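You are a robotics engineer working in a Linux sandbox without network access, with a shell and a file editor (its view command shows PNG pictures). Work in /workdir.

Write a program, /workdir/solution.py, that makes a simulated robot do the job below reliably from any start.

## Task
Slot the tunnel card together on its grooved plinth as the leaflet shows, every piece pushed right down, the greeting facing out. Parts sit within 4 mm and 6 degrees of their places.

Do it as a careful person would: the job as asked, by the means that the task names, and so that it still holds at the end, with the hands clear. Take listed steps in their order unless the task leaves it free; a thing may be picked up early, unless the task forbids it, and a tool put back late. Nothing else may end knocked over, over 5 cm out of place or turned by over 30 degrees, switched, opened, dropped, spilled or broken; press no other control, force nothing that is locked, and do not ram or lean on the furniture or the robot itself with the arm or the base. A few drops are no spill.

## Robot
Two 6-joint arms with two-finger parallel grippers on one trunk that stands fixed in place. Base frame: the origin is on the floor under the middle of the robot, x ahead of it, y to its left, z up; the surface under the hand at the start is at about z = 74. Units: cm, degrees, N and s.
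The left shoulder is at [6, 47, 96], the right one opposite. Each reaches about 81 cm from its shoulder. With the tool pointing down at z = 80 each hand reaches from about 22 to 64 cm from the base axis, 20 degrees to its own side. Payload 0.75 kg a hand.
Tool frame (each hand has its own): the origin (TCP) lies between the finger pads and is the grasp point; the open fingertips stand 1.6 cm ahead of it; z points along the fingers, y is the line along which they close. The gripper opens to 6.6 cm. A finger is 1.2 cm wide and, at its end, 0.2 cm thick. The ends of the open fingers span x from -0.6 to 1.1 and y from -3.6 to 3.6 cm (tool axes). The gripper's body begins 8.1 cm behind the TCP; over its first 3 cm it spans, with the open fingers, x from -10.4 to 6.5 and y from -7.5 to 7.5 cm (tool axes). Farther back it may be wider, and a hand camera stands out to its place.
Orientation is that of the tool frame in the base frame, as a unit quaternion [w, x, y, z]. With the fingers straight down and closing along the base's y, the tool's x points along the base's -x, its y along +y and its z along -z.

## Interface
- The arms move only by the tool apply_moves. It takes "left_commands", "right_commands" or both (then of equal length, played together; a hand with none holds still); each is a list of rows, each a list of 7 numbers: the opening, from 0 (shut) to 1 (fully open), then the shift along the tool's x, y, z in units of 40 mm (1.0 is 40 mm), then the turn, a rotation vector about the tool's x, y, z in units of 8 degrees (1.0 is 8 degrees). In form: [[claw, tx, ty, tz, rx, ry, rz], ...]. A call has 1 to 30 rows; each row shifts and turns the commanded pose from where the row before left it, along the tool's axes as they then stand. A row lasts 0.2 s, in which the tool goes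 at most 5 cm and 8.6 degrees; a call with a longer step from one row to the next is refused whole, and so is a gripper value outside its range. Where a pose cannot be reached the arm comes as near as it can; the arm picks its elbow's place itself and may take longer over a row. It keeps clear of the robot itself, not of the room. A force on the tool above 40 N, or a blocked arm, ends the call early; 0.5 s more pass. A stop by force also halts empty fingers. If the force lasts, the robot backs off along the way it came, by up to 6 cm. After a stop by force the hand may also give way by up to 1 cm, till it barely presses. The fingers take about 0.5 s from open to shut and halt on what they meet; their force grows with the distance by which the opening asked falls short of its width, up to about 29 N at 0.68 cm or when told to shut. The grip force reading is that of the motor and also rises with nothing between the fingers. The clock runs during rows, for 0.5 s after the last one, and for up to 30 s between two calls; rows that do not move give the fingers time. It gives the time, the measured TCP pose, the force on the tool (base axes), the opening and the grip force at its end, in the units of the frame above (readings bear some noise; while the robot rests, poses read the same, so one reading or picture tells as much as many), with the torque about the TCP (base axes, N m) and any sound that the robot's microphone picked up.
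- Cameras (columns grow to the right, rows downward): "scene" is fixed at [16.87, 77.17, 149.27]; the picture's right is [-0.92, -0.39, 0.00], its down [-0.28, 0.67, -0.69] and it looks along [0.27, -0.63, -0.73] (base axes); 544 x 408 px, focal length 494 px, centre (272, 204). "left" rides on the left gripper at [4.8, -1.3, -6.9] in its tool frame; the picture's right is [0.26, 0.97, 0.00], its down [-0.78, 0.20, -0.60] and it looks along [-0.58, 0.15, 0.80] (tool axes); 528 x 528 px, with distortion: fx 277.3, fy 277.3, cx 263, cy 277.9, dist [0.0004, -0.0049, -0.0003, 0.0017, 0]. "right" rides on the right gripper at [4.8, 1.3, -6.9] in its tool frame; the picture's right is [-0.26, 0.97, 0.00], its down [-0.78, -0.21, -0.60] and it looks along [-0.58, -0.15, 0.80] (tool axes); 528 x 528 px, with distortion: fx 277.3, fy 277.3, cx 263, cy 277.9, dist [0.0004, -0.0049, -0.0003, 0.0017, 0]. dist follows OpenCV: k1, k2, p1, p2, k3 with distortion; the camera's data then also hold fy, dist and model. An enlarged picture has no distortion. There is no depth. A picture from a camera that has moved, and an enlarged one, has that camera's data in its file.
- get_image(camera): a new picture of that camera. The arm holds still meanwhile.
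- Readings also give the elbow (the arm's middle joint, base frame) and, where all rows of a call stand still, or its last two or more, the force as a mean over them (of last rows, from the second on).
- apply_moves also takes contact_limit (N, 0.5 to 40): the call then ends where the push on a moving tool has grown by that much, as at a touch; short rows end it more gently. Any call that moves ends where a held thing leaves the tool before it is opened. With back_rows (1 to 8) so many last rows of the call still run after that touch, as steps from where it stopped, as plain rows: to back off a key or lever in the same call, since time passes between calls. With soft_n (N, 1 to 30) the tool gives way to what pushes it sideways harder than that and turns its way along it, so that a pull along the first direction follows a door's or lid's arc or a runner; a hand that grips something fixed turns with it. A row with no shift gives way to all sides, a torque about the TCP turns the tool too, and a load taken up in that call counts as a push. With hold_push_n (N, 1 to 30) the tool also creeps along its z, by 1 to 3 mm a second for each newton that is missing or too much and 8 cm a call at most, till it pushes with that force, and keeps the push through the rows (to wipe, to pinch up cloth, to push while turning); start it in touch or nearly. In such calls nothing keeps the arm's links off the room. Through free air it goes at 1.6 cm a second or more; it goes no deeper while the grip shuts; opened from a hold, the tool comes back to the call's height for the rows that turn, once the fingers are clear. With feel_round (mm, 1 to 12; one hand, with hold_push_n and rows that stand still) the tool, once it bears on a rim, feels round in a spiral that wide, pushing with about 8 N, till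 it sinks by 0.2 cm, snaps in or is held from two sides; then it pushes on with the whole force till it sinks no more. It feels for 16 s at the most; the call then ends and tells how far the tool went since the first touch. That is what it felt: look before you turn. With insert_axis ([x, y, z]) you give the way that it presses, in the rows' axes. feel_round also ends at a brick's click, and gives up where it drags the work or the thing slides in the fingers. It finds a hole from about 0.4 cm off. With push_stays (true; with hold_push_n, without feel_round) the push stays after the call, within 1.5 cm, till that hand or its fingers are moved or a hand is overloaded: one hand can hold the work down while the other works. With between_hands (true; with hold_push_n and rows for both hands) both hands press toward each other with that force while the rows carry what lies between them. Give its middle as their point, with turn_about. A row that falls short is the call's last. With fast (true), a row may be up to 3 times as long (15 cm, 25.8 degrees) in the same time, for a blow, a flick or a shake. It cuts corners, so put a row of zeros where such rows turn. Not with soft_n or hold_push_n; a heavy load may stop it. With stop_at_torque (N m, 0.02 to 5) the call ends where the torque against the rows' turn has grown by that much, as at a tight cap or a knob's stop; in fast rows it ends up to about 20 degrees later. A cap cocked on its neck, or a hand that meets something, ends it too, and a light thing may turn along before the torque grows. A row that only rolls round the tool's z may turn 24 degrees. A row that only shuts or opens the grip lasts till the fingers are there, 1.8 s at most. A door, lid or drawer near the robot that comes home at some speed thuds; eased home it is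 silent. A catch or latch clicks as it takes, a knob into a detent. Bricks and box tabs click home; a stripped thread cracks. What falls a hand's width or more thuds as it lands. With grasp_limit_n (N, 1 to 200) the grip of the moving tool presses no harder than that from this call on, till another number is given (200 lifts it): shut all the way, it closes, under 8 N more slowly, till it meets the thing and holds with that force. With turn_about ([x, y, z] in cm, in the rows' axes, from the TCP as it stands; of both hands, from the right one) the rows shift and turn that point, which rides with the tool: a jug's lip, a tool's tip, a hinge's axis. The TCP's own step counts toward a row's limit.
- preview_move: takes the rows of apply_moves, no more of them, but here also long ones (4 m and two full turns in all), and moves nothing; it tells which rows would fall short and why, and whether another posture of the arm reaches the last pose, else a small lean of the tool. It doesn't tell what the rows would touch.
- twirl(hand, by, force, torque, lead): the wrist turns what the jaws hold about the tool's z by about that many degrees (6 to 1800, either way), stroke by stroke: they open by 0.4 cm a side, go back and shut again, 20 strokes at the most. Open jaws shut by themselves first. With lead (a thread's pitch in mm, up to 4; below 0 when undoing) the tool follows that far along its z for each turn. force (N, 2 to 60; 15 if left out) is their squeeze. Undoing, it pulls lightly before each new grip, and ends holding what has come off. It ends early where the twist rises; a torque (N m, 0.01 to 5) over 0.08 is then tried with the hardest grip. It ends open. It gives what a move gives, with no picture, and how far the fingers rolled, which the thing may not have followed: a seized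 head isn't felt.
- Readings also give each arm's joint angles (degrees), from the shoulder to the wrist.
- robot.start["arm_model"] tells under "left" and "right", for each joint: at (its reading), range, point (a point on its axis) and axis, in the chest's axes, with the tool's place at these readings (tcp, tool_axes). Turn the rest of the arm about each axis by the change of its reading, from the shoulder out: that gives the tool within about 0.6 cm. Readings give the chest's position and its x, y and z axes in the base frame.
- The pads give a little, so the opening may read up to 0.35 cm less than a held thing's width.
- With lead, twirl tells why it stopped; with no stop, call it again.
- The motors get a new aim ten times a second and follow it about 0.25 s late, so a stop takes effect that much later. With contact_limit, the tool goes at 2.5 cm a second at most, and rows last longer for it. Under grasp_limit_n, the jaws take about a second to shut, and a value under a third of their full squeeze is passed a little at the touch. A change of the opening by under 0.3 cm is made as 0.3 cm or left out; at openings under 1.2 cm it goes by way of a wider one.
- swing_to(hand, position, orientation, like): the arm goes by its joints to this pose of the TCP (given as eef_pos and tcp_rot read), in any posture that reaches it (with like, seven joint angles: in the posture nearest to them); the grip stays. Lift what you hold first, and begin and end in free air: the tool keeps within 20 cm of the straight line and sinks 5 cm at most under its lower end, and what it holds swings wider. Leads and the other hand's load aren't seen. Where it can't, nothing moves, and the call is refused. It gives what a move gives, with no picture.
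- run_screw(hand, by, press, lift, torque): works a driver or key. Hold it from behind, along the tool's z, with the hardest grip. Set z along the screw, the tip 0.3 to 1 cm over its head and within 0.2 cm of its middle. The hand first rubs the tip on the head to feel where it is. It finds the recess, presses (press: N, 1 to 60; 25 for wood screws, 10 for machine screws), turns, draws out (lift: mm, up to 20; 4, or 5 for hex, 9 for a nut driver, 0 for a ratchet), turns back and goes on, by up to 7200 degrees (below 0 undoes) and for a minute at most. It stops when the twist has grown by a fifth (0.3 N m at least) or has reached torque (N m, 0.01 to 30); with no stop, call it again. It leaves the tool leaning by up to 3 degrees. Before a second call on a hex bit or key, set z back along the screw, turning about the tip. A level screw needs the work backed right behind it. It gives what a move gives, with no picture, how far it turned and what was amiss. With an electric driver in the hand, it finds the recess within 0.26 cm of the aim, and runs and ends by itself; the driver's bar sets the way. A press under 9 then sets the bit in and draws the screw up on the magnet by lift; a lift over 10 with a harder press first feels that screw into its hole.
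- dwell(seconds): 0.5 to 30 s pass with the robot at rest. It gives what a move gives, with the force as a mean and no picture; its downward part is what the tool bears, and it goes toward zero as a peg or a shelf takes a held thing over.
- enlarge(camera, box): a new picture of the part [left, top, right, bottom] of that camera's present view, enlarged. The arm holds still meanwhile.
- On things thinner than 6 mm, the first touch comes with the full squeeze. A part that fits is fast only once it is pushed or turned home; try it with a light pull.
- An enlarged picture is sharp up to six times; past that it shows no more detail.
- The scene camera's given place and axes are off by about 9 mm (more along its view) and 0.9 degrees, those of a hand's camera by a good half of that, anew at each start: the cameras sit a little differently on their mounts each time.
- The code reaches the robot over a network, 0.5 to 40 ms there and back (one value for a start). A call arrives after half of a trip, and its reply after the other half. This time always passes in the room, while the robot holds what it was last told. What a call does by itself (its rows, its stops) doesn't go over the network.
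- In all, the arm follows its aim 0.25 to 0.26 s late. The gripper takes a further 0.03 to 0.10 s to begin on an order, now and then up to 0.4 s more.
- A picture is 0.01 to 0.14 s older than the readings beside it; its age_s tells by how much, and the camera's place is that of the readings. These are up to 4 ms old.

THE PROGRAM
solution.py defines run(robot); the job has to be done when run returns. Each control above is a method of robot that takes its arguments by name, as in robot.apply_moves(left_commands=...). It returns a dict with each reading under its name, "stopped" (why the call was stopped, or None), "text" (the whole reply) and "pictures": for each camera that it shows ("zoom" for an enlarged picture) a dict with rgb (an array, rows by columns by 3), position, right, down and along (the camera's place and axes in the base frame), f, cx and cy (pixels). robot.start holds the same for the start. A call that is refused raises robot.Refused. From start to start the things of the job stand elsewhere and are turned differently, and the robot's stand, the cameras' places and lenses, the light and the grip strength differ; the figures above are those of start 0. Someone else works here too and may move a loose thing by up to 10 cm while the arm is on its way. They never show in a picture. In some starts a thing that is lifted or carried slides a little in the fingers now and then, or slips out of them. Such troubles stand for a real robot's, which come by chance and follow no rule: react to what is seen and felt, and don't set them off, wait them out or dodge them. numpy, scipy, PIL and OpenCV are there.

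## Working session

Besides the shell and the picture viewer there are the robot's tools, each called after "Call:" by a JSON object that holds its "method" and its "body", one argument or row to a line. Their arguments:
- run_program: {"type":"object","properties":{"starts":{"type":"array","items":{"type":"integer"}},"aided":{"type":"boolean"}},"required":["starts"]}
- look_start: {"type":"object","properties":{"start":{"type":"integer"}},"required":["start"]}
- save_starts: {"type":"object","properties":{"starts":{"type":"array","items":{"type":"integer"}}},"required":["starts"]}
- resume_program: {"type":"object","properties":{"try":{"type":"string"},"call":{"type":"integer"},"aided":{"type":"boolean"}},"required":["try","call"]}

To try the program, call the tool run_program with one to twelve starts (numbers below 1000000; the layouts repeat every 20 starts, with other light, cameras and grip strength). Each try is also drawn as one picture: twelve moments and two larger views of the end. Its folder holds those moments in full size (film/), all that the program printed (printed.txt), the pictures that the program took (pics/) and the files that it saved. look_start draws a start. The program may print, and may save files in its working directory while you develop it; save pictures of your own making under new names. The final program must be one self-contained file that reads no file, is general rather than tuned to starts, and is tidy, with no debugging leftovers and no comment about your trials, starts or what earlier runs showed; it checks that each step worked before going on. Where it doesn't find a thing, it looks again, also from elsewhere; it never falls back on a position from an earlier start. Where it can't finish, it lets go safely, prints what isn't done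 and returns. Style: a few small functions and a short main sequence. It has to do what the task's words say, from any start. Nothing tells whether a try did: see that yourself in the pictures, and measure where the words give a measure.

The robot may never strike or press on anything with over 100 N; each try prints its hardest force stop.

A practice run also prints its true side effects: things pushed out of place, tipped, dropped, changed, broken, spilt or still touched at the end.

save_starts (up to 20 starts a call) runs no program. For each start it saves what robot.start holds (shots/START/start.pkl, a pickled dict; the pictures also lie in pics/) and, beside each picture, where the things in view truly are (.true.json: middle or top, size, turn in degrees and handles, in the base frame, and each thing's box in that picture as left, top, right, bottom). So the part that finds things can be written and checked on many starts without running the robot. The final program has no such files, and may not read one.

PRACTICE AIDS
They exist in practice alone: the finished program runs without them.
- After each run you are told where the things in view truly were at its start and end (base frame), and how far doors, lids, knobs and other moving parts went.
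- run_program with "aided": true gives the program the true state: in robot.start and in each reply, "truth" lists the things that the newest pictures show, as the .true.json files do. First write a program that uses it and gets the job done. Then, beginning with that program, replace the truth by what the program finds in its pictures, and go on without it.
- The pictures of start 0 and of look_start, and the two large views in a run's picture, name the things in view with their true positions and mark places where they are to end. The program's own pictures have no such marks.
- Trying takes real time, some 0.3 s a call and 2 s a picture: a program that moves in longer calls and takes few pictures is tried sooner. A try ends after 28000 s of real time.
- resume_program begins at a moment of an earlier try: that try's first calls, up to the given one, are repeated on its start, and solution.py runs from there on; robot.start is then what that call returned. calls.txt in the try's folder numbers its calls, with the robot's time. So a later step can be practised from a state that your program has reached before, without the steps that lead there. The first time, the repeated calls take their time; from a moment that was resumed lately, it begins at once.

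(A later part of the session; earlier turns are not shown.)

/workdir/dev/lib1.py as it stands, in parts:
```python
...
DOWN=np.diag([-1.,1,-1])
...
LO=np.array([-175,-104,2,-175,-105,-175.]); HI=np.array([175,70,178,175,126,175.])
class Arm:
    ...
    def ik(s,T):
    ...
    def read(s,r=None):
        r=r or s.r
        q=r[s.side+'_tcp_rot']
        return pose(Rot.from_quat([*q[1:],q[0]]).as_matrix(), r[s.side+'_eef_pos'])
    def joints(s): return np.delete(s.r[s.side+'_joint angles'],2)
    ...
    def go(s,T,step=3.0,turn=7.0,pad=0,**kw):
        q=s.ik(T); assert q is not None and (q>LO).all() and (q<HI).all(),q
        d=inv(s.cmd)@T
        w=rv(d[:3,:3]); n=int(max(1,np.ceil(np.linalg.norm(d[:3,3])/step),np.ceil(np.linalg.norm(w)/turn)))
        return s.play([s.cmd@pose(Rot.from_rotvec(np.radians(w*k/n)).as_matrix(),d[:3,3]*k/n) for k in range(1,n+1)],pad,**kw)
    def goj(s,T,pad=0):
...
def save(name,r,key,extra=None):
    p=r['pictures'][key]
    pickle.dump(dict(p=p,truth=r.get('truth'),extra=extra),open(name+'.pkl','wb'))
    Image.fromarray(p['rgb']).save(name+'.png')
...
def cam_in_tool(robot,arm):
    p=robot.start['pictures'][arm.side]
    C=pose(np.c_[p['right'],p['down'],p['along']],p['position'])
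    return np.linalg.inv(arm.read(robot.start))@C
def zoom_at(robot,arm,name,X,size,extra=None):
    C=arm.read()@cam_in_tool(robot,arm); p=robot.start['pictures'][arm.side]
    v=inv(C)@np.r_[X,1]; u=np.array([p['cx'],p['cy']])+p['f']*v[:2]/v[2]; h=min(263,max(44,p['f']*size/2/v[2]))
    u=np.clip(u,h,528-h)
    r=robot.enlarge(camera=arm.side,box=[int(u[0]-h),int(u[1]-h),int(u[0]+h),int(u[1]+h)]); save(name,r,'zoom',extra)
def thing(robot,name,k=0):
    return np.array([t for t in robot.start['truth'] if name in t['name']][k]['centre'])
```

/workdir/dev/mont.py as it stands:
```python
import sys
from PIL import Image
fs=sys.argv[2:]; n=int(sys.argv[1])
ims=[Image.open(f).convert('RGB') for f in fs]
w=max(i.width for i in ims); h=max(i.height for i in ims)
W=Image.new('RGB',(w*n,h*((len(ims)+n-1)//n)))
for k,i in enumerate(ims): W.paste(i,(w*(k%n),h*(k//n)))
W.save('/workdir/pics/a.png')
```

Call:
{"method": "run_program", "body": {
  "starts": [0],
  "aided": true
}}

```text
start 0: the program ran to its end; ended at 177 s after 255 calls; force stops 0; side effects: none; picture: runs/006_start0/film.png
truly, at the start (base frame, cm): grooved plinth middle [43.7, 11.2, 76.3], turned 87.0 degrees; yellow back panel middle [50.7, 45.0, 80.7], turned -90.0 degrees; purple frame middle [41.3, -18.6, 80.7], turned -90.0 degrees; green frame middle [31.4, 44.9, 80.7], turned -90.0 degrees; pink frame middle [50.8, -18.6, 80.7], turned -90.0 degrees; white frame middle [40.9, 45.0, 80.7], turned -90.0 degrees; slotted strip middle [45.8, 30.0, 76.8], turned -90.0 degrees; slotted strip middle [36.3, 30.0, 76.8], turned -90.0 degrees; orange card butterfly middle [32.0, -15.9, 78.1], turned -90.0 degrees; blue card butterfly middle [32.0, -3.9, 78.1], turned -90.0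 degrees; greeting plaque middle [44.0, -3.6, 76.9], turned -90.0 degrees; grey project board middle [40.9, 13.2, 75.1], turned -90.0 degrees
truly, at the end (base frame, cm): grooved plinth middle [43.7, 11.2, 76.3], turned 87.0 degrees; yellow back panel middle [50.7, 45.0, 80.7], turned -90.0 degrees; purple frame middle [41.3, -18.6, 80.7], turned -90.0 degrees; green frame middle [31.4, 44.9, 80.7], turned -90.0 degrees; pink frame middle [50.8, -18.6, 80.7], turned -90.0 degrees; white frame middle [40.9, 45.0, 80.7], turned -90.0 degrees; slotted strip middle [45.8, 30.0, 76.8], turned -90.0 degrees; slotted strip middle [36.3, 30.0, 76.8], turned -90.0 degrees; orange card butterfly middle [32.0, -15.9, 78.1], turned -90.0 degrees; blue card butterfly middle [32.0, -3.9, 78.1], turned -90.0 degrees; greeting plaque middle [44.0, -3.6, 76.9], turned -90.0 degrees; grey project board middle [40.9, 13.2, 75.1], turned -90.0 degrees; tunnel card leaflet middle [70.1, 5.7, 87.3], turned -94.0 degrees
[50.359  8.533 75.188 -0.028 96.852 50.355] [50.4  8.7 75.   0.  97.  50.3]
[50.133  6.732 80.384 -0.03  93.456 50.131] [50.1  6.9 80.2  0.  93.6 50. ]
 t 1.7 pos [ 41.93  12.04 101.33] err [-0.07  0.04  0.33] lag [-0.063  0.464 -0.163  0.14  -0.022 -0.389] F [-13.7, 11.6, -4.4] w 6.59
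 t 3.1 pos [41.85 12.01 91.39] err [-0.15  0.01 -0.61] lag [-0.048 -0.637 -0.16  -0.139 -0.038 -0.203] F [9.2, -8.5, 2.2] w 6.59
 t 172.1 pos [ 34.67  11.96 101.72] err [-0.33 -0.04  0.72] lag [-0.299  1.112 -0.149  0.123 -0.014 -0.073] F [1.6, 0.2, 5.3] w 6.59
 t 167.9 pos [34.94 -8.41 98.13] err [-0.06 -0.41  0.13] lag [ 0.215  0.637 -0.784  0.046 -0.106  0.097] F [-8.3, -11.9, -3.2] w 0.0
 t 176.3 pos [35.01 -8.17 98.16] err [ 0.01 -0.17  0.16] lag [ 0.069  0.481 -0.473  0.147  0.203 -0.104] F [-1.4, -2.1, 1.4] w 0.0
```

```bash
cd /workdir/runs/006_start0; python3 - <<'E'
from PIL import Image
import numpy as np,pickle
np.set_printoptions(precision=2, suppress=True, linewidth=220)
q0,log=pickle.load(open('log.pkl','rb'))
print(q0)
for j in range(6):
    print(j,'cmd',np.array([l[1] for l in log if l[0]==j]))
    print(j,'lag',np.array([l[1]-l[2][j] for l in log if l[0]==j]))
for n in ['grip_a','grip_a2','grip_b','grip_b2']:
    a=np.asarray(Image.open(n+'.png')).astype(float)/255
    Image.fromarray((a**0.55*255).astype('uint8')).save(n+'_g.png')
E
python3 /workdir/dev/mont.py 3 grip_a_g.png grip_b_g.png pl0.png grip_a2_g.png grip_b2_g.png pl2.png
```

```text
[41.57 37.66 60.81  6.62 89.05 41.02]
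0 cmd [ 0.25  0.5   0.75  1.    1.25  1.5   1.75  2.    1.75  1.5   1.25  1.    0.75  0.5   0.25  0.   -0.25 -0.5  -0.75 -1.   -1.25 -1.5  -1.75 -2.   -1.75 -1.5  -1.25 -1.   -0.75 -0.5  -0.25  0.  ]
0 lag [ 0.27  0.16  0.11  0.08  0.13  0.22  0.15  0.16 -0.1  -0.13 -0.09 -0.06 -0.05 -0.07 -0.09 -0.05 -0.05 -0.   -0.1  -0.13 -0.13 -0.19 -0.22 -0.12  0.14  0.31  0.26  0.14  0.21  0.1   0.19  0.18]
1 cmd [ 0.25  0.5   0.75  1.    1.25  1.5   1.75  2.    1.75  1.5   1.25  1.    0.75  0.5   0.25  0.   -0.25 -0.5  -0.75 -1.   -1.25 -1.5  -1.75 -2.   -1.75 -1.5  -1.25 -1.   -0.75 -0.5  -0.25  0.  ]
1 lag [-1.2  -0.91 -0.67 -0.36 -0.09  0.05  0.32  0.48  0.23 -0.07 -0.32 -0.43 -0.7  -0.99 -1.24 -1.55 -1.79 -1.96 -2.13 -2.12 -2.05 -2.16 -1.99 -1.91 -1.62 -1.25 -0.99 -0.78 -0.48 -0.21  0.04  0.3 ]
2 cmd [ 0.25  0.5   0.75  1.    1.25  1.5   1.75  2.    1.75  1.5   1.25  1.    0.75  0.5   0.25  0.   -0.25 -0.5  -0.75 -1.   -1.25 -1.5  -1.75 -2.   -1.75 -1.5  -1.25 -1.   -0.75 -0.5  -0.25  0.  ]
2 lag [ 0.03  0.02 -0.03  0.22  0.3   0.02  0.28  0.1  -0.02 -0.34 -0.48 -0.22 -0.32 -0.17 -0.31 -0.42 -0.21 -0.36 -0.22 -0.45 -0.06 -0.36 -0.46 -0.08  0.14  0.35  0.29  0.39  0.23  0.15  0.18  0.37]
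3 cmd [ 0.25  0.5   0.75  1.    1.25  1.5   1.75  2.    1.75  1.5   1.25  1.    0.75  0.5   0.25  0.   -0.25 -0.5  -0.75 -1.   -1.25 -1.5  -1.75 -2.   -1.75 -1.5  -1.25 -1.   -0.75 -0.5  -0.25  0.  ]
3 lag [ 0.16  0.17  0.18  0.26  0.26  0.19  0.2   0.13 -0.13 -0.38 -0.3  -0.48 -0.14 -0.39 -0.31 -0.48 -0.25 -0.26 -0.42 -0.41 -0.17 -0.33 -0.27 -0.19  0.06 -0.1   0.15 -0.01  0.16 -0.08  0.16 -0.07]
4 cmd [ 0.25  0.5   0.75  1.    1.25  1.5   1.75  2.    1.75  1.5   1.25  1.    0.75  0.5   0.25  0.   -0.25 -0.5  -0.75 -1.   -1.25 -1.5  -1.75 -2.   -1.75 -1.5  -1.25 -1.   -0.75 -0.5  -0.25  0.  ]
4 lag [ 0.24  0.52  0.07  0.35  0.64  0.19  0.47  0.59  0.36 -0.11 -0.24 -0.53 -0.35 -0.65  0.13 -0.13 -0.58 -0.52 -0.58 -0.48 -0.54 -0.52 -0.49 -0.67 -0.44  0.05  0.33 -0.3   0.02  0.04  0.21  0.38]
5 cmd [ 0.25  0.5   0.75  1.    1.25  1.5   1.75  2.    1.75  1.5   1.25  1.    0.75  0.5   0.25  0.   -0.25 -0.5  -0.75 -1.   -1.25 -1.5  -1.75 -2.   -1.75 -1.5  -1.25 -1.   -0.75 -0.5  -0.25  0.  ]
5 lag [ 0.09 -0.09  0.15  0.4   0.16  0.19  0.11  0.36  0.1  -0.22 -0.31 -0.54 -0.22 -0.51 -0.21 -0.08 -0.33 -0.07 -0.32 -0.24 -0.16 -0.4  -0.18 -0.43 -0.18  0.07  0.33  0.38  0.22 -0.07  0.18  0.19]
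```

View /workdir/pics/a.png

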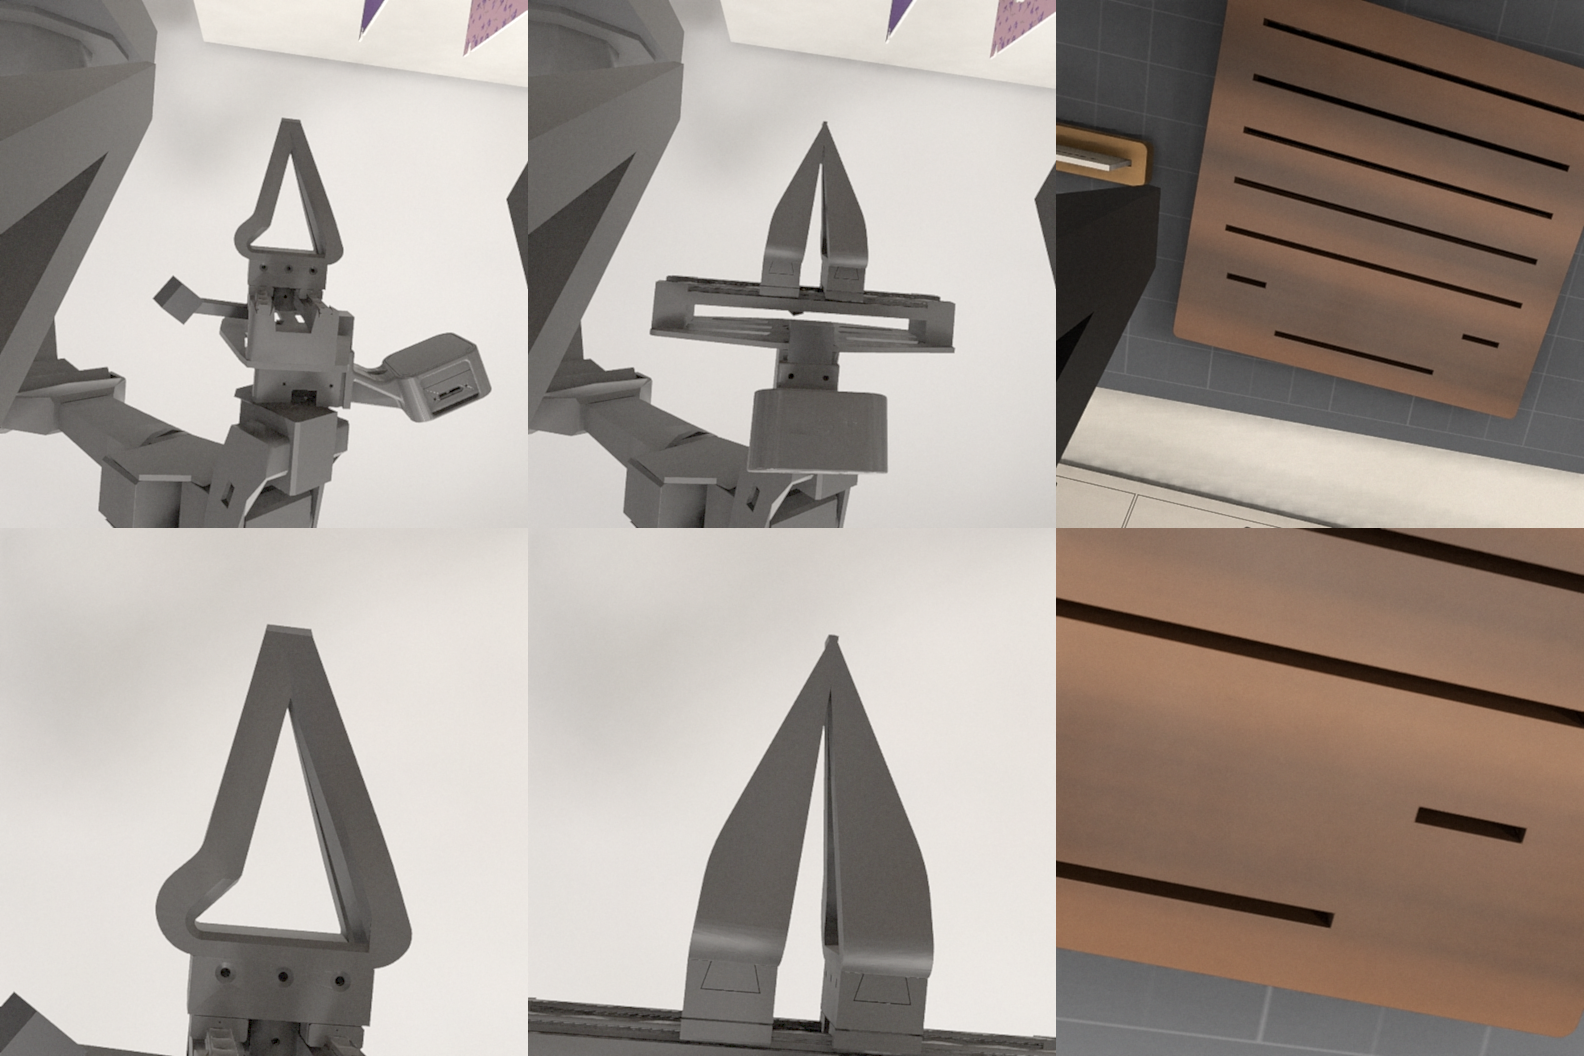

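```bash
cd /workdir; cat > dev/vis0.py <<'E'
import numpy as np, cv2, pickle
from scipy.spatial.transform import Rotation as Rot
from scipy.optimize import least_squares
from PIL import Image
np.set_printoptions(precision=3, suppress=True, linewidth=170)
inv=np.linalg.inv
def pose(R=np.eye(3), p=(0,0,0)):
    T=np.eye(4); T[:3,:3]=R; T[:3,3]=p; return T
def rot(axis,deg): return Rot.from_rotvec(np.radians(deg)*np.eye(3)['xyz'.index(axis)]).as_matrix()
def rv(R): return np.degrees(Rot.from_matrix(R).as_rotvec())
def ex(x): return pose(Rot.from_rotvec(np.radians(x[3:6])).as_matrix(),x[:3])
def lg(T): return np.r_[T[:3,3],rv(T[:3,:3])]
def ap(T,X): return np.asarray(X,float)@T[:3,:3].T+T[:3,3]
def camT(p):
    U,_,V=np.linalg.svd(np.c_[p['right'],p['down'],p['along']]); return pose(U@V,p['position'])
def proj(p,X): return np.array([p['cx'],p['cy']])+p['f']*X[...,:2]/X[...,2:]
def load(f): return pickle.load(open(f,'rb'))
def seg(a,b,n):
    t=(np.arange(n)[:,None]+.5)/n; a=np.array(a,float); b=np.array(b,float)
    return np.c_[a+t*(b-a),np.tile((b-a)/np.linalg.norm(b-a),(n,1))]
def search(p,T,E,rad,pol=None):
    X=ap(T,E[:,:3]); u=proj(p,X); t=proj(p,ap(T,E[:,:3]+.01*E[:,3:6]))-u; t/=np.linalg.norm(t,axis=1)[:,None]
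    n=np.c_[-t[:,1],t[:,0]]; o=np.arange(-rad-2,rad+2.1,.5)
    img=p['rgb'].astype('f4'); pr=0
    for k in (-1,0,1):
        m=(u[:,None]+o[None,:,None]*n[:,None]+k*t[:,None]).astype('f4')
        pr=pr+cv2.remap(img,m[...,0],m[...,1],cv2.INTER_LINEAR,borderValue=(np.nan,)*3)/3
    d=pr[:,2:]-pr[:,:-2]
    g=np.linalg.norm(d,axis=2) if pol is None else np.where(pol[:,None]==0,np.linalg.norm(d,axis=2),d.sum(2)*pol[:,None])
    ok=np.isfinite(g).all(1); g=np.nan_to_num(g); g=cv2.GaussianBlur(g,(5,1),1.0)
    i=g[:,1:-1].argmax(1)+1; r=np.arange(len(g)); a,b,c=g[r,i-1],g[r,i],g[r,i+1]
    s=o[1:-1][i]+.5*np.clip((a-c)/(2*(a-2*b+c)-1e-9),-1,1)
    return u+s[:,None]*n,n,ok&(b>5)&(b>=a)&(b>=c)
def draw(p,T,E,name,k=2):
    im=cv2.resize(p['rgb'],None,fx=k,fy=k,interpolation=cv2.INTER_CUBIC)
    for u in proj(p,ap(T,E[:,:3])): cv2.circle(im,(int((u[0]+.5)*k),int((u[1]+.5)*k)),1,(0,255,0),-1)
    Image.fromarray(im).save(name)
E
cat > dev/m1.py <<'E'
from vis0 import *
D='/workdir/runs/006_start0/'
# rectify to the plinth top with the readings, to get first numbers
d=load(D+'pl0.pkl'); p=d['p']
img=np.array([[1264-1056,21],[1254-1056,77],[1568-1056,168],[1226-1056,227],[1521-1056,306],[1275-1056,333],[1432-1056,372]],float)
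P=pose(rot('z',87),(43.7,11.2,77.5)); C=inv(P)@camT(p)
r=ap(pose(C[:3,:3]),np.c_[(img-[p['cx'],p['cy']])/p['f'],np.ones(len(img))]); print(C[:3,3]-r*C[2,3]/r[:,2:])
def model(s):
    E=[];pol=[]
    def slot(x,y,hl,hw):
        c=[(x-hl,y-hw,0),(x+hl,y-hw,0),(x+hl,y+hw,0),(x-hl,y+hw,0)]
        for k in range(4):
            e=seg(c[k],c[(k+1)%4],1 if k%2 else (40 if hl>5 else 20 if hl>2 else 5)); E.append(e); pol.extend([1]*len(e))
    for k in range(5): slot(0,s[0]-s[1]*k,s[2],s[3])
    for g in (-1,1): slot(g*s[4],s[5],s[6],s[3])
    slot(0,s[7],s[8],s[3])
    for a,b in (((-7,-7.5,0),(7,-7.5,0)),((-7,7.5,0),(7,7.5,0)),((8,-6.5,0),(8,6.5,0)),((-8,-6.5,0),(-8,6.5,0))):
        E.append(seg(a,b,30)); pol.extend([0]*30)
    return np.vstack(E),np.array(pol)
s=np.array([5.6,2,6.6,.13,5.4,-4.6,1,-6.3,3.7])
obj=np.array([[6.6,5.6,0],[6.6,3.6,0],[-6.6,3.6,0],[6.6,-2.4,0],[-6.6,-2.4,0],[3.7,-6.3,0],[-3.7,-6.3,0]])*[-1,1,1]
K=np.array([[p['f'],0,p['cx']],[0,p['f'],p['cy']],[0,0,1]])
_,rr,tt=cv2.solvePnP(obj,img,K,None,flags=cv2.SOLVEPNP_IPPE)
T0=pose(cv2.Rodrigues(rr)[0],tt.ravel()); W=camT(p)@T0; print(lg(W))
ps=[load(D+n+'.pkl')['p'] for n in ['pl0','pl1','pl2','pl3']]
Ts=[inv(camT(q))@W for q in ps]
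for it,rad in enumerate([12,12,8,8,5,3,2,2]):
    E,pol=model(s); ob=[search(q,T,E,rad,pol) for q,T in zip(ps,Ts)]
    def res(x):
        E,_=model(x[:9]); out=[]
        for k,(q,T,(u,n,ok)) in enumerate(zip(ps,Ts,ob)):
            out.append((((proj(q,ap(T@ex(x[9+6*k:15+6*k]),E[:,:3]))-u)*n).sum(1))[ok])
        return np.r_[np.concatenate(out),x[9:]*.1]
    r=least_squares(res,np.r_[s,np.zeros(24)],loss='cauchy',f_scale=rad/6); s=r.x[:9]
    Ts=[T@ex(r.x[9+6*k:15+6*k]) for k,T in enumerate(Ts)]
    print(s,np.median(abs(r.fun)))
for q,T in zip(ps,Ts): print(lg(camT(q)@T))
draw(ps[0],Ts[0],model(s)[0],'/workdir/pics/a.png')
pickle.dump((s,model(s),camT(ps[1])@Ts[1]),open('/workdir/dev/pl.pkl','wb'))
E
cd dev; python3 m1.py
```

```text
[[-4.624  8.166 -0.   ]
 [-4.51   6.144  0.   ]
 [ 8.572  6.676  0.   ]
 [-4.226  0.307 -0.   ]
 [ 8.649  0.703  0.   ]
 [-1.229 -3.412  0.   ]
 [ 5.814 -3.196  0.   ]]
[40.949 13.558 77.015 -4.26   1.565 88.786]
[ 5.762  2.005  6.585  0.125  5.26  -4.227  0.888 -6.209  3.646] 0.2115315652284685
[ 5.767  2.002  6.597  0.125  5.304 -4.197  0.852 -6.194  3.659] 0.2410185426526056
[ 5.787  2.002  6.583  0.125  5.294 -4.191  0.855 -6.199  3.659] 0.16200275546369552
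[ 5.792  2.003  6.583  0.125  5.298 -4.187  0.858 -6.2    3.656] 0.1586216881866916
[ 5.802  2.004  6.58   0.123  5.303 -4.204  0.847 -6.202  3.663] 0.09885619570847987
[ 5.805  2.003  6.571  0.123  5.307 -4.204  0.847 -6.205  3.657] 0.05458730082591433
[ 5.805  2.003  6.571  0.122  5.307 -4.205  0.845 -6.205  3.655] 0.04957474321551779
[ 5.804  2.002  6.571  0.122  5.306 -4.206  0.846 -6.205  3.654] 0.047274934617027864
[41.182 13.455 77.051  5.977  2.736 89.093]
[41.444 13.739 78.539  2.497  2.494 89.865]
[40.744  6.327 78.95   6.444 -1.261 91.059]
[40.308 14.552 85.404 27.097 24.257 87.977]
```

```bash
cd /workdir/dev; cat > m2.py <<'E'
from vis0 import *
import glob
D='/workdir/runs/006_start0/'
s,(E,pol),W=load('pl.pkl')
def fit(p,T,rads):
    for rad in rads:
        u,n,ok=search(p,T,E,rad,pol)
        r=least_squares(lambda x:np.r_[((proj(p,ap(T@ex(x),E[:,:3]))-u)*n).sum(1)[ok],x*.01],np.zeros(6),loss='cauchy',f_scale=rad/6); T=T@ex(r.x)
    return T,np.median(abs(r.fun)),ok.sum()
q0,log=load(D+'log.pkl')
for f in sorted(glob.glob(D+'h*.pkl')):
    d=load(f); p=d['p']; C=camT(p)
    T,m,n=fit(p,inv(C)@W,[14,14,10,8,5,3,2,2]); W=C@T
    true=pose(rot('z',87),(43.7,11.2,77.5))@inv(T)
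    k=int(f[-7:-4])-1
    print(d['extra'][0],'%5.1f'%d['extra'][1],log[k][2],'dpos',true[:3,3]-C[:3,3],'drot',rv(true[:3,:3]@C[:3,:3].T),'%.2f'%m,n)
E
python3 m2.py
```

```text
0   1.0 [ 0.917  1.976 -0.478  0.032  0.461  0.163] dpos [-1.12   1.371 -4.404] drot [ -9.737 -11.341  -2.99 ] 1.04 164
0   2.0 [ 1.845  1.805 -0.26   0.022  0.128 -0.083] dpos [-3.362 -2.181 -8.468] drot [ -0.916 -22.967  -3.312] 0.18 162
0   1.0 [ 1.061  1.691 -0.233  0.123  0.113 -0.18 ] dpos [-3.539 -1.514 -7.949] drot [ -3.328 -22.31   -3.464] 0.86 202
0   0.0 [ 0.049  1.701 -0.407  0.131  0.258 -0.138] dpos [-3.855 -1.563 -7.753] drot [ -3.429 -22.579  -3.408] 0.89 210
0  -1.0 [-0.873  1.644 -0.386  0.141  0.427 -0.013] dpos [-4.068  1.261 -7.141] drot [ -9.684 -21.742  -6.859] 0.58 204
0  -2.0 [-1.88   1.573 -0.427  0.09   0.272  0.018] dpos [-3.796  5.471 -6.408] drot [-21.347 -19.601 -10.462] 0.53 223
0  -1.0 [-1.137  1.497 -0.402  0.165  0.117  0.058] dpos [-0.726 -3.799 -0.577] drot [-0.321 -3.834 -3.291] 0.06 408
0   0.0 [-0.178  1.478 -0.483  0.145  0.24  -0.005] dpos [-0.755 -4.361 -0.557] drot [-0.432 -3.786 -3.292] 0.06 378
1   1.0 [-0.065  1.358 -0.336  0.006  0.02   0.106] dpos [-0.759 -4.496 -0.586] drot [-0.411 -3.795 -3.302] 0.06 377
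1   2.0 [-0.056  1.519 -0.455  0.089  0.071  0.108] dpos [-0.749 -4.412 -0.574] drot [-0.442 -3.763 -3.308] 0.06 386
1   1.0 [-0.08   1.435 -0.277  0.138  0.389  0.093] dpos [-0.772 -4.184 -0.579] drot [-0.431 -3.775 -3.314] 0.06 391
1   0.0 [-0.062  1.547 -0.437  0.152  0.273  0.106] dpos [-0.735 -4.236 -0.562] drot [-0.448 -3.783 -3.291] 0.06 388
1  -1.0 [-0.003  1.121 -0.282  0.011  0.363  0.199] dpos [-0.736 -3.886 -0.552] drot [-0.391 -3.801 -3.286] 0.06 401
1  -2.0 [ 0.009 -0.088 -0.327 -0.002  0.393  0.171] dpos [-0.74  -4.271 -0.539] drot [-0.305 -3.826 -3.24 ] 0.05 386
1  -1.0 [ 0.049 -0.221  0.004  0.011  0.185  0.301] dpos [-0.77  -4.604 -0.561] drot [-0.388 -3.825 -3.25 ] 0.06 377
1   0.0 [ 0.023 -0.301  0.141  0.029 -0.19   0.249] dpos [-0.74  -4.266 -0.548] drot [-0.366 -3.81  -3.25 ] 0.06 388
2   1.0 [ 0.014 -0.215  0.783  0.12  -0.083 -0.034] dpos [-0.754 -4.215 -0.561] drot [-0.442 -3.787 -3.282] 0.06 387
2   2.0 [ 0.016 -0.261  1.9    0.222 -0.162 -0.11 ] dpos [-0.777 -4.641 -0.587] drot [-0.449 -3.779 -3.306] 0.06 375
2   1.0 [ 0.058 -0.199  1.216  0.164  0.203 -0.004] dpos [-0.768 -4.584 -0.585] drot [-0.448 -3.77  -3.295] 0.06 382
2   0.0 [ 0.048 -0.121  0.423  0.038  0.252  0.042] dpos [-0.757 -4.519 -0.576] drot [-0.432 -3.809 -3.278] 0.06 381
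2  -1.0 [ 0.054 -0.055 -0.547  0.01   0.265 -0.012] dpos [-0.738 -4.274 -0.556] drot [-0.352 -3.829 -3.237] 0.06 387
2  -2.0 [ 0.076  0.076 -1.923 -0.005  0.438  0.094] dpos [-0.722 -4.263 -0.541] drot [-0.36  -3.875 -3.198] 0.06 388
2  -1.0 [ 0.086 -0.016 -1.393  0.089 -0.08   0.157] dpos [-0.701 -4.02  -0.523] drot [-0.344 -3.856 -3.189] 0.06 387
2   0.0 [ 0.034 -0.063 -0.372  0.113 -0.142  0.042] dpos [-0.708 -3.907 -0.548] drot [-0.354 -3.841 -3.242] 0.06 397
3   1.0 [ 0.098  0.028 -0.092  0.74   0.002  0.157] dpos [-0.733 -4.13  -0.574] drot [-0.429 -3.871 -3.221] 0.06 387
3   2.0 [ 0.095  0.041 -0.12   1.874  0.102  0.069] dpos [-0.758 -4.254 -0.582] drot [-0.456 -3.9   -3.182] 0.06 388
3   1.0 [ 0.099  0.052 -0.012  1.478 -0.124  0.081] dpos [-0.728 -4.258 -0.568] drot [-0.428 -3.858 -3.177] 0.06 387
3   0.0 [ 0.062  0.151 -0.138  0.477  0.156  0.146] dpos [-0.749 -4.233 -0.551] drot [-0.41  -3.828 -3.239] 0.06 393
3  -1.0 [ 0.026  0.075  0.053 -0.587  0.061  0.071] dpos [-0.735 -4.231 -0.568] drot [-0.407 -3.767 -3.284] 0.07 388
3  -2.0 [ 0.066  0.11   0.088 -1.809 -0.015  0.091] dpos [-0.671 -3.427 -0.532] drot [-0.373 -3.735 -3.359] 0.06 415
3  -1.0 [ 0.074  0.123  0.097 -0.995  0.009  0.146] dpos [-0.657 -3.017 -0.53 ] drot [-0.408 -3.761 -3.309] 0.06 427
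3   0.0 [0.074 0.152 0.045 0.071 0.025 0.173] dpos [-0.631 -2.574 -0.56 ] drot [-0.367 -3.804 -3.283] 0.06 456
4   1.0 [0.07  0.073 0.238 0.094 0.649 0.081] dpos [-0.617 -2.178 -0.571] drot [-0.399 -3.768 -3.27 ] 0.06 471
4   2.0 [0.052 0.074 0.292 0.214 1.413 0.211] dpos [-0.641 -2.151 -0.593] drot [-0.465 -3.758 -3.26 ] 0.06 467
4   1.0 [0.044 0.084 0.236 0.127 1.534 0.22 ] dpos [-0.656 -2.167 -0.586] drot [-0.45  -3.774 -3.276] 0.06 467
4   0.0 [0.063 0.135 0.109 0.067 0.134 0.282] dpos [-0.619 -2.164 -0.569] drot [-0.375 -3.79  -3.258] 0.06 464
4  -1.0 [ 0.101  0.159 -0.24  -0.046 -0.519  0.08 ] dpos [-0.598 -2.156 -0.558] drot [-0.347 -3.833 -3.277] 0.06 467
4  -2.0 [ 0.112  0.159 -0.24   0.016 -1.333  0.154] dpos [-0.628 -2.149 -0.529] drot [-0.341 -3.868 -3.26 ] 0.06 470
4  -1.0 [ 0.119  0.267 -0.406  0.053 -0.7    0.082] dpos [-0.621 -2.176 -0.526] drot [-0.373 -3.834 -3.259] 0.06 470
4   0.0 [ 0.089  0.156  0.049  0.181 -0.383  0.154] dpos [-0.624 -2.295 -0.548] drot [-0.383 -3.839 -3.256] 0.06 463
5   1.0 [ 0.131  0.243 -0.22   0.092  0.331  0.601] dpos [-0.637 -2.17  -0.571] drot [-0.392 -3.81  -3.263] 0.06 467
5   2.0 [ 0.122  0.286 -0.334  0.076  0.419  1.638] dpos [-0.633 -2.168 -0.561] drot [-0.4   -3.777 -3.286] 0.06 465
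5   1.0 [ 0.14   0.3   -0.316 -0.006  0.306  1.539] dpos [-0.633 -2.157 -0.541] drot [-0.411 -3.796 -3.257] 0.06 462
5   0.0 [ 0.102  0.274  0.001  0.068 -0.05   0.078] dpos [-0.639 -2.144 -0.539] drot [-0.4   -3.821 -3.271] 0.06 461
5  -1.0 [ 0.082  0.237  0.086  0.097 -0.124 -0.757] dpos [-0.648 -2.472 -0.556] drot [-0.413 -3.836 -3.258] 0.06 456
5  -2.0 [ 0.067  0.339 -0.062  0.114  0.057 -1.566] dpos [-0.652 -2.376 -0.558] drot [-0.427 -3.842 -3.251] 0.06 464
5  -1.0 [ 0.038  0.248  0.127  0.274  0.123 -1.381] dpos [-0.657 -2.452 -0.591] drot [-0.431 -3.837 -3.268] 0.06 459
5   0.0 [ 0.055  0.273  0.011  0.109  0.207 -0.188] dpos [-0.68  -2.617 -0.552] drot [-0.42  -3.822 -3.279] 0.06 454
```

```bash
cd /workdir; cat > dev/e4.py <<'E'
def run(robot):
    L=Arm(robot,'left'); R=Arm(robot,'right')
    rng=np.random.default_rng(1)
    P=thing(robot,'plinth')+(0,0,1.2)
    park={L:pose(DOWN,(28,40,106)),R:pose(DOWN,(28,-40,106))}
    for a in (L,R):
        T=a.cmd.copy(); T[2,3]=106; a.go(T); a.goj(park[a])
    for a in (L,R):
        X=cam_in_tool(robot,a); n=0; cand=[]
        while len(cand)<36:
            p=np.array([rng.uniform(22,50),P[1]-a.sg*rng.uniform(-8,32),rng.uniform(93,108)])
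            az=rng.uniform(0,360); tl=rng.uniform(0,55)
            Rm=rot('z',az)@rot('y',tl)@rot('z',-az)@rot('z',rng.uniform(-180,180))@DOWN
            T=pose(Rm,p); q=a.ik(T)
            if q is None or (q<LO+10).any() or (q>HI-10).any() or q[4]<20 or q[2]<30 or abs(q[3])>80: continue
            v=inv(T@X)@np.r_[P,1]
            if v[2]<15 or abs(v[0]/v[2])>.45 or not -.6<v[1]/v[2]<.1: continue
            if p[1]*a.sg<-30 and 0: continue
            cand.append((q[5],T))
        for _,T in sorted(cand,key=lambda c:c[0]):
            a.goj(T,pad=2); zoom_at(robot,a,'c%s%02d'%(a.side[0],n),P,30,(a.read(),a.joints())); n+=1
        a.goj(park[a])
E
cat dev/lib1.py dev/e4.py > solution.py
```

```text
(no output)
```

Call:
{"method": "run_program", "body": {
  "starts": [0,3,13],
  "aided": true
}}

```text
start 0: the program ran to its end; ended at 223 s after 150 calls; force stops 0; side effects: none; picture: runs/007_start0/film.png
truly, at the start (base frame, cm): grooved plinth middle [43.7, 11.2, 76.3], turned 87.0 degrees; yellow back panel middle [50.7, 45.0, 80.7], turned -90.0 degrees; purple frame middle [41.3, -18.6, 80.7], turned -90.0 degrees; green frame middle [31.4, 44.9, 80.7], turned -90.0 degrees; pink frame middle [50.8, -18.6, 80.7], turned -90.0 degrees; white frame middle [40.9, 45.0, 80.7], turned -90.0 degrees; slotted strip middle [45.8, 30.0, 76.8], turned -90.0 degrees; slotted strip middle [36.3, 30.0, 76.8], turned -90.0 degrees; orange card butterfly middle [32.0, -15.9, 78.1], turned -90.0 degrees; blue card butterfly middle [32.0, -3.9, 78.1], turned -90.0 degrees; greeting plaque middle [44.0, -3.6, 76.9], turned -90.0 degrees; grey project board middle [40.9, 13.2, 75.1], turned -90.0 degrees
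truly, at the end (base frame, cm): grooved plinth middle [43.7, 11.2, 76.3], turned 87.0 degrees; yellow back panel middle [50.7, 45.0, 80.7], turned -90.0 degrees; purple frame middle [41.3, -18.6, 80.7], turned -90.0 degrees; green frame middle [31.4, 44.9, 80.7], turned -90.0 degrees; pink frame middle [50.8, -18.6, 80.7], turned -90.0 degrees; white frame middle [40.9, 45.0, 80.7], turned -90.0 degrees; slotted strip middle [45.8, 30.0, 76.8], turned -90.0 degrees; slotted strip middle [36.3, 30.0, 76.8], turned -90.0 degrees; orange card butterfly middle [32.0, -15.9, 78.1], turned -90.0 degrees; blue card butterfly middle [32.0, -3.9, 78.1], turned -90.0 degrees; greeting plaque middle [44.0, -3.6, 76.9], turned -90.0 degrees; grey project board middle [40.9, 13.2, 75.1], turned -90.0 degrees

start 3: the program ran to its end; ended at 226 s after 150 calls; force stops 0; side effects: none; picture: runs/007_start3/film.png
truly, at the start (base frame, cm): grooved plinth middle [33.7, 16.6, 76.3], turned -5.0 degrees; yellow back panel middle [48.0, 50.3, 80.7], turned -90.0 degrees; purple frame middle [38.2, -13.3, 80.7], turned -90.0 degrees; green frame middle [28.7, 50.3, 80.7], turned -90.0 degrees; pink frame middle [47.7, -13.3, 80.7], turned -90.0 degrees; white frame middle [38.2, 50.3, 80.7], turned -90.0 degrees; slotted strip middle [43.0, 35.3, 76.8], turned -90.0 degrees; slotted strip middle [33.5, 35.3, 76.8], turned -90.0 degrees; orange card butterfly middle [29.0, -10.5, 78.1], turned -90.0 degrees; blue card butterfly middle [29.0, 1.5, 78.1], turned -90.0 degrees; greeting plaque middle [41.0, 1.7, 76.9], turned -90.0 degrees; grey project board middle [38.0, 18.5, 75.1], turned -90.0 degrees; tunnel card leaflet middle [64.0, 17.3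, 87.3], turned -91.0 degrees
truly, at the end (base frame, cm): grooved plinth middle [33.7, 16.6, 76.3], turned -5.0 degrees; yellow back panel middle [48.0, 50.3, 80.7], turned -90.0 degrees; purple frame middle [38.2, -13.3, 80.7], turned -90.0 degrees; green frame middle [28.7, 50.3, 80.7], turned -90.0 degrees; pink frame middle [47.7, -13.3, 80.7], turned -90.0 degrees; white frame middle [38.2, 50.3, 80.7], turned -90.0 degrees; slotted strip middle [43.0, 35.3, 76.8], turned -90.0 degrees; slotted strip middle [33.5, 35.3, 76.8], turned -90.0 degrees; orange card butterfly middle [29.0, -10.5, 78.1], turned -90.0 degrees; blue card butterfly middle [29.0, 1.5, 78.1], turned -90.0 degrees; greeting plaque middle [41.0, 1.7, 76.9], turned -90.0 degrees; grey project board middle [38.0, 18.5, 75.1], turned -90.0 degrees

start 13: the program ran to its end; ended at 221 s after 150 calls; force stops 0; side effects: none; picture: runs/007_start13/film.png
truly, at the start (base frame, cm): grooved plinth middle [45.7, 2.8, 76.3], turned 161.0 degrees; yellow back panel middle [58.0, 35.3, 80.7], turned -90.0 degrees; purple frame middle [48.2, -28.3, 80.7], turned -90.0 degrees; green frame middle [38.7, 35.3, 80.7], turned -90.0 degrees; pink frame middle [57.7, -28.3, 80.7], turned -90.0 degrees; white frame middle [48.2, 35.3, 80.7], turned -90.0 degrees; slotted strip middle [53.0, 20.3, 76.8], turned -90.0 degrees; slotted strip middle [43.5, 20.3, 76.8], turned -90.0 degrees; orange card butterfly middle [39.0, -25.5, 78.1], turned -90.0 degrees; blue card butterfly middle [39.0, -13.5, 78.1], turned -90.0 degrees; greeting plaque middle [51.0, -13.3, 76.9], turned -90.0 degrees; grey project board middle [48.0, 3.5, 75.1], turned -90.0 degrees
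truly, at the end (base frame, cm): grooved plinth middle [45.7, 2.8, 76.3], turned 161.0 degrees; yellow back panel middle [58.0, 35.3, 80.7], turned -90.0 degrees; purple frame middle [48.2, -28.3, 80.7], turned -90.0 degrees; green frame middle [38.7, 35.3, 80.7], turned -90.0 degrees; pink frame middle [57.7, -28.3, 80.7], turned -90.0 degrees; white frame middle [48.2, 35.3, 80.7], turned -90.0 degrees; slotted strip middle [53.0, 20.3, 76.8], turned -90.0 degrees; slotted strip middle [43.5, 20.3, 76.8], turned -90.0 degrees; orange card butterfly middle [39.0, -25.5, 78.1], turned -90.0 degrees; blue card butterfly middle [39.0, -13.5, 78.1], turned -90.0 degrees; greeting plaque middle [51.0, -13.3, 76.9], turned -90.0 degrees
```

```bash
ls /workdir/runs
```

```text
002_start1
003_start0
004_start0
005_start0
006_start0
007_start0
007_start13
007_start3
```

```bash
cd /workdir/dev; cat > m3.py <<'E'
from vis0 import *
import glob
def fk(q,sg,g):
    A=rot('z',sg*q[0]); B=A@rot('y',q[1]+q[2]); R=B@rot('z',sg*q[3])@rot('y',q[4])@rot('z',sg*q[5])
    return pose(R,np.array([g[0],-g[1]*sg,g[2]])+(A@rot('y',q[1]))@[g[3],0,g[4]]+g[5]*B[:,2]+R@[g[7],g[8],g[6]])
for st in (0,3,13):
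    D=[(1 if '/cr' in f else -1,load(f)) for f in sorted(glob.glob(f'/workdir/runs/007_start{st}/c[lr]*.pkl'))]
    r=least_squares(lambda g:np.concatenate([lg(inv(d['extra'][0])@fk(d['extra'][1],sg,g)) for sg,d in D]),[6,47,96,6,30,30,20,0,0])
    print(r.x,r.fun.reshape(-1,6).std(0))
    for s in (-1,1):
        X=np.array([lg(inv(d['extra'][0])@camT(d['p'])) for sg,d in D if sg==s]); print(X.mean(0),X.std(0))
for s in range(0,20,3):
    d=load(f'/workdir/shots/{s}/start.pkl')
    for c in ('left','right'):
        p=d['pictures'][c]; q=d[c+'_tcp_rot']
        print(s,p['f'],p['fy'],p['cx'],p['cy'],p['dist'],lg(inv(pose(Rot.from_quat([*q[1:],q[0]]).as_matrix(),d[c+'_eef_pos']))@camT(p)))
E
python3 m3.py
```

```text
[ 6.    47.004 96.011  5.95  29.99  30.007 19.977 -0.012 -0.005] [0.024 0.024 0.026 0.06  0.053 0.07 ]
[  4.764  -1.269  -6.896 -31.144 -24.012  72.476] [0.025 0.03  0.018 0.064 0.076 0.052]
[  4.753   1.265  -6.871 -25.672 -33.361 100.874] [0.057 0.049 0.026 0.074 0.068 0.045]
[ 5.988 47.008 96.012  5.952 30.004 30.012 19.983 -0.005 -0.   ] [0.023 0.025 0.03  0.058 0.059 0.064]
[  4.765  -1.267  -6.908 -31.168 -23.957  72.287] [0.038 0.038 0.023 0.09  0.109 0.057]
[  4.806   1.26   -6.925 -25.723 -33.334 100.699] [0.09  0.088 0.041 0.128 0.142 0.063]
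[ 6.007 46.993 96.001  5.941 30.002 30.005 19.978 -0.003  0.   ] [0.026 0.025 0.027 0.06  0.061 0.07 ]
[  4.761  -1.27   -6.89  -31.185 -23.977  72.421] [0.031 0.03  0.014 0.075 0.09  0.052]
[  4.749   1.266  -6.857 -25.676 -33.376 100.738] [0.073 0.062 0.028 0.08  0.07  0.051]
0 277.3 277.3 263.0 277.9 [ 0.    -0.005 -0.     0.002  0.   ] [  4.751  -1.315  -6.872 -31.139 -23.965  72.576]
0 277.3 277.3 263.0 277.9 [ 0.    -0.005 -0.     0.002  0.   ] [  4.782   1.374  -6.933 -25.604 -33.408 100.816]
3 277.3 277.3 263.0 277.9 [ 0.    -0.005 -0.     0.002  0.   ] [  4.855  -1.238  -6.919 -30.91  -23.936  72.326]
3 277.3 277.3 263.0 277.9 [ 0.    -0.005 -0.     0.002  0.   ] [  4.721   1.191  -6.874 -25.638 -33.425 100.565]
6 277.3 277.3 263.0 277.9 [ 0.    -0.005 -0.     0.002  0.   ] [  4.723  -1.27   -6.885 -31.211 -23.982  72.404]
6 277.3 277.3 263.0 277.9 [ 0.    -0.005 -0.     0.002  0.   ] [  4.889   1.328  -6.899 -25.581 -33.401 100.861]
9 277.3 277.3 263.0 277.9 [ 0.    -0.005 -0.     0.002  0.   ] [  4.749  -1.217  -6.887 -31.267 -24.016  72.387]
9 277.3 277.3 263.0 277.9 [ 0.    -0.005 -0.     0.002  0.   ] [  4.863   1.208  -6.899 -25.699 -33.348 100.827]
12 277.3 277.3 263.0 277.9 [ 0.    -0.005 -0.     0.002  0.   ] [  4.715  -1.287  -6.888 -31.171 -23.963  72.434]
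12 277.3 277.3 263.0 277.9 [ 0.    -0.005 -0.     0.002  0.   ] [  4.829   1.39   -6.876 -25.617 -33.3   100.833]
15 277.3 277.3 263.0 277.9 [ 0.    -0.005 -0.     0.002  0.   ] [  4.823  -1.28   -6.905 -31.085 -24.08   72.386]
15 277.3 277.3 263.0 277.9 [ 0.    -0.005 -0.     0.002  0.   ] [  4.695   1.171  -6.915 -25.666 -33.537 100.726]
18 277.3 277.3 263.0 277.9 [ 0.    -0.005 -0.     0.002  0.   ] [  4.761  -1.291  -6.885 -31.162 -23.994  72.412]
18 277.3 277.3 263.0 277.9 [ 0.    -0.005 -0.     0.002  0.   ] [  4.726   1.394  -6.903 -25.634 -33.472 100.815]
```

```bash
cd /workdir/dev; cat > vis1.py <<'E'
from vis0 import *
from scipy.signal import fftconvolve
SLOTS=[(0,5.8-2*k,6.57) for k in range(5)]+[(-5.3,-4.2,.85),(5.3,-4.2,.85),(0,-6.2,3.655)]
HW=.123
def plinth_edges():
    E=[]
    for x,y,hl in SLOTS:
        c=[(x-hl,y-HW,0),(x+hl,y-HW,0),(x+hl,y+HW,0),(x-hl,y+HW,0)]
        for k in range(4):
            e=seg(c[k],c[(k+1)%4],1 if k%2 else int(2*hl+2))
            E.append(np.c_[e,np.ones(len(e)),np.full(len(e),4 if k%2 else 1)])
    for a,b in (((-7,-7.5,0),(7,-7.5,0)),((-7,7.5,0),(7,7.5,0)),((8,-6.5,0),(8,6.5,0)),((-8,-6.5,0),(-8,6.5,0))):
        E.append(np.c_[seg(a,b,20),np.zeros(20),np.ones(20)])
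    return np.vstack(E)
PE=plinth_edges()
def fit(p,T,E,rads):
    for rad in rads:
        u,n,ok=search(p,T,E,rad,E[:,6])
        for it in range(3):
            Y=ap(T,E[:,:3]); r=((u-proj(p,Y))*n).sum(1)
            g=np.c_[n,-(n*Y[:,:2]).sum(1)/Y[:,2]]*p['f']/Y[:,2:]@T[:3,:3]
            J=np.c_[g,np.radians(np.cross(E[:,:3],g))]
            w=ok*E[:,7]/(1+(r/(rad/4))**2)**2
            T=T@ex(np.linalg.solve(J.T@(J*w[:,None])+np.eye(6)*.1,J.T@(w*r)))
    good=ok&(abs(r)<.7)
    return T,(good*E[:,7]).sum()/E[:,7].sum(),np.median(abs(r[ok])),J.T@(J*w[:,None])
def rectify(p,C,P,half,res):
    g=(np.arange(2*half*res)-half*res+.5)/res
    X=np.stack([*np.meshgrid(g,g),np.zeros((len(g),)*2)],-1)
    Y=ap(inv(C)@P,X); m=proj(p,Y).astype('f4'); m[Y[...,2]<1]=-9
    return cv2.remap(p['rgb'],m[...,0],m[...,1],cv2.INTER_LINEAR),g
def detect(p,C,centre):
    res=8
    im,g=rectify(p,C,pose(p=(centre[0],centre[1],77.5)),20,res)
    f=im.astype('f4')+6; L=np.log(f.sum(2))
    close=cv2.morphologyEx(f,cv2.MORPH_CLOSE,np.ones((5,5)))
    brown=np.clip((np.log(close[...,0]/close[...,2])-.1)/.2,0,1)
    dark=np.clip((np.log(close.sum(2))-L)/.6,0,1)*brown
    t=(np.arange(24*res)-12*res+.5)/res; x,y=np.meshgrid(t,t)
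    inside=(abs(x)<8)&(abs(y)<7.5); ring=(abs(x)<9.5)&(abs(y)<9)&~inside
    slots=cv2.GaussianBlur(sum((abs(x-a)<h)&(abs(y-b)<.2) for a,b,h in SLOTS).astype('f4'),(0,0),1.5)
    tb=(inside/inside.sum()-.5*ring/ring.sum()).astype('f4'); td=(slots/slots.sum()-inside/inside.sum()).astype('f4')
    hits=[]
    for a in range(0,360,4):
        M=cv2.getRotationMatrix2D((12*res-.5,)*2,-a,1); w=lambda t:cv2.warpAffine(t,M,t.shape)
        s=cv2.matchTemplate(brown,w(tb),cv2.TM_CCORR)+3*cv2.matchTemplate(dark,w(td),cv2.TM_CCORR)
        _,v,_,(i,j)=cv2.minMaxLoc(s); hits.append((v,a,i,j))
    v,a,i,j=max(hits); best=None
    W=pose(rot('z',a),(centre[0]+(i/res-8),centre[1]+(j/res-8),77.5))
    for flip in (0,180):
      for dy in (0,-1,1,-2,2):
        T=inv(C)@W@pose(rot('z',flip),(0,dy,0)); k=p['f']/T[2,3]
        o=fit(p,T,PE,[int(k*r)+2 for r in (.9,.9,.7,.7,.5,.3,.1,0,0)])
        if best is None or o[1]>best[1]: best=o
        if best[1]>.8: return best
    return best
if __name__=='__main__':
    import glob,time
    for st in (0,3,13):
        out=[]; t0=time.time()
        for f in sorted(glob.glob(f'/workdir/runs/007_start{st}/c[lr]*.pkl')):
            d=load(f); p=d['p']; tr=[t for t in d['truth'] if 'plinth' in t['name']][0]
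            T,q,m,H=detect(p,camT(p),tr['centre'])
            out.append(dict(f=f,T=T,q=q,H=H,p={k:v for k,v in p.items() if k!='rgb'},tr=tr,extra=d['extra']))
        print(st,time.time()-t0,np.round([o['q'] for o in out],2))
        pickle.dump(out,open(f'cal{st}.pkl','wb'))
E
python3 vis1.py
```

```text
0 57.014787435531616 [0.99 0.96 1.   1.   0.97 0.99 0.85 0.99 0.92 0.99 0.92 0.9  0.98 0.52 0.95 0.88 1.   0.85 0.92 0.77 0.99 0.99 0.99 0.69 0.98 1.   0.99 0.98 0.98 0.8  0.98 0.91 0.99
 0.83 0.81 1.   1.   0.93 0.98 0.97 1.   1.   0.95 0.91 0.31 1.   1.   1.   0.24 0.99 1.   0.82 0.84 0.98 1.   0.99 0.96 0.74 0.98 0.74 0.99 0.97 0.9  0.92 1.   0.98
 0.99 0.97 1.   1.   1.   0.97]
3 55.04327154159546 [0.64 0.99 0.99 0.8  0.98 0.98 0.78 1.   0.94 0.93 0.76 0.57 0.46 0.99 0.9  1.   0.9  0.67 0.98 0.98 0.99 0.99 1.   0.83 0.99 0.99 0.98 0.97 0.99 1.   0.86 0.6  0.98
 0.98 0.47 0.99 0.99 0.82 0.98 0.98 0.91 1.   0.98 0.84 0.77 0.88 1.   0.99 1.   0.7  0.98 0.99 0.66 1.   0.71 1.   0.99 0.71 0.94 1.   0.85 0.99 1.   0.83 1.   0.98
 0.99 1.   1.   0.98 0.97 0.96]
13 61.14930987358093 [0.99 1.   0.95 0.99 0.92 0.99 0.97 0.89 0.48 1.   1.   0.69 0.94 0.98 0.61 0.76 1.   0.99 0.95 0.83 0.91 1.   0.96 0.73 1.   0.99 0.99 1.   0.99 0.87 0.6  0.98 1.
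 0.9  1.   0.84 0.97 1.   0.98 0.99 1.   1.   0.92 1.   0.92 1.   0.83 0.98 1.   0.98 0.65 0.99 1.   1.   0.89 0.83 1.   0.8  0.99 0.93 0.99 0.84 0.85 0.99 0.99 0.9
 1.   0.98 1.   1.   1.   0.96]
```

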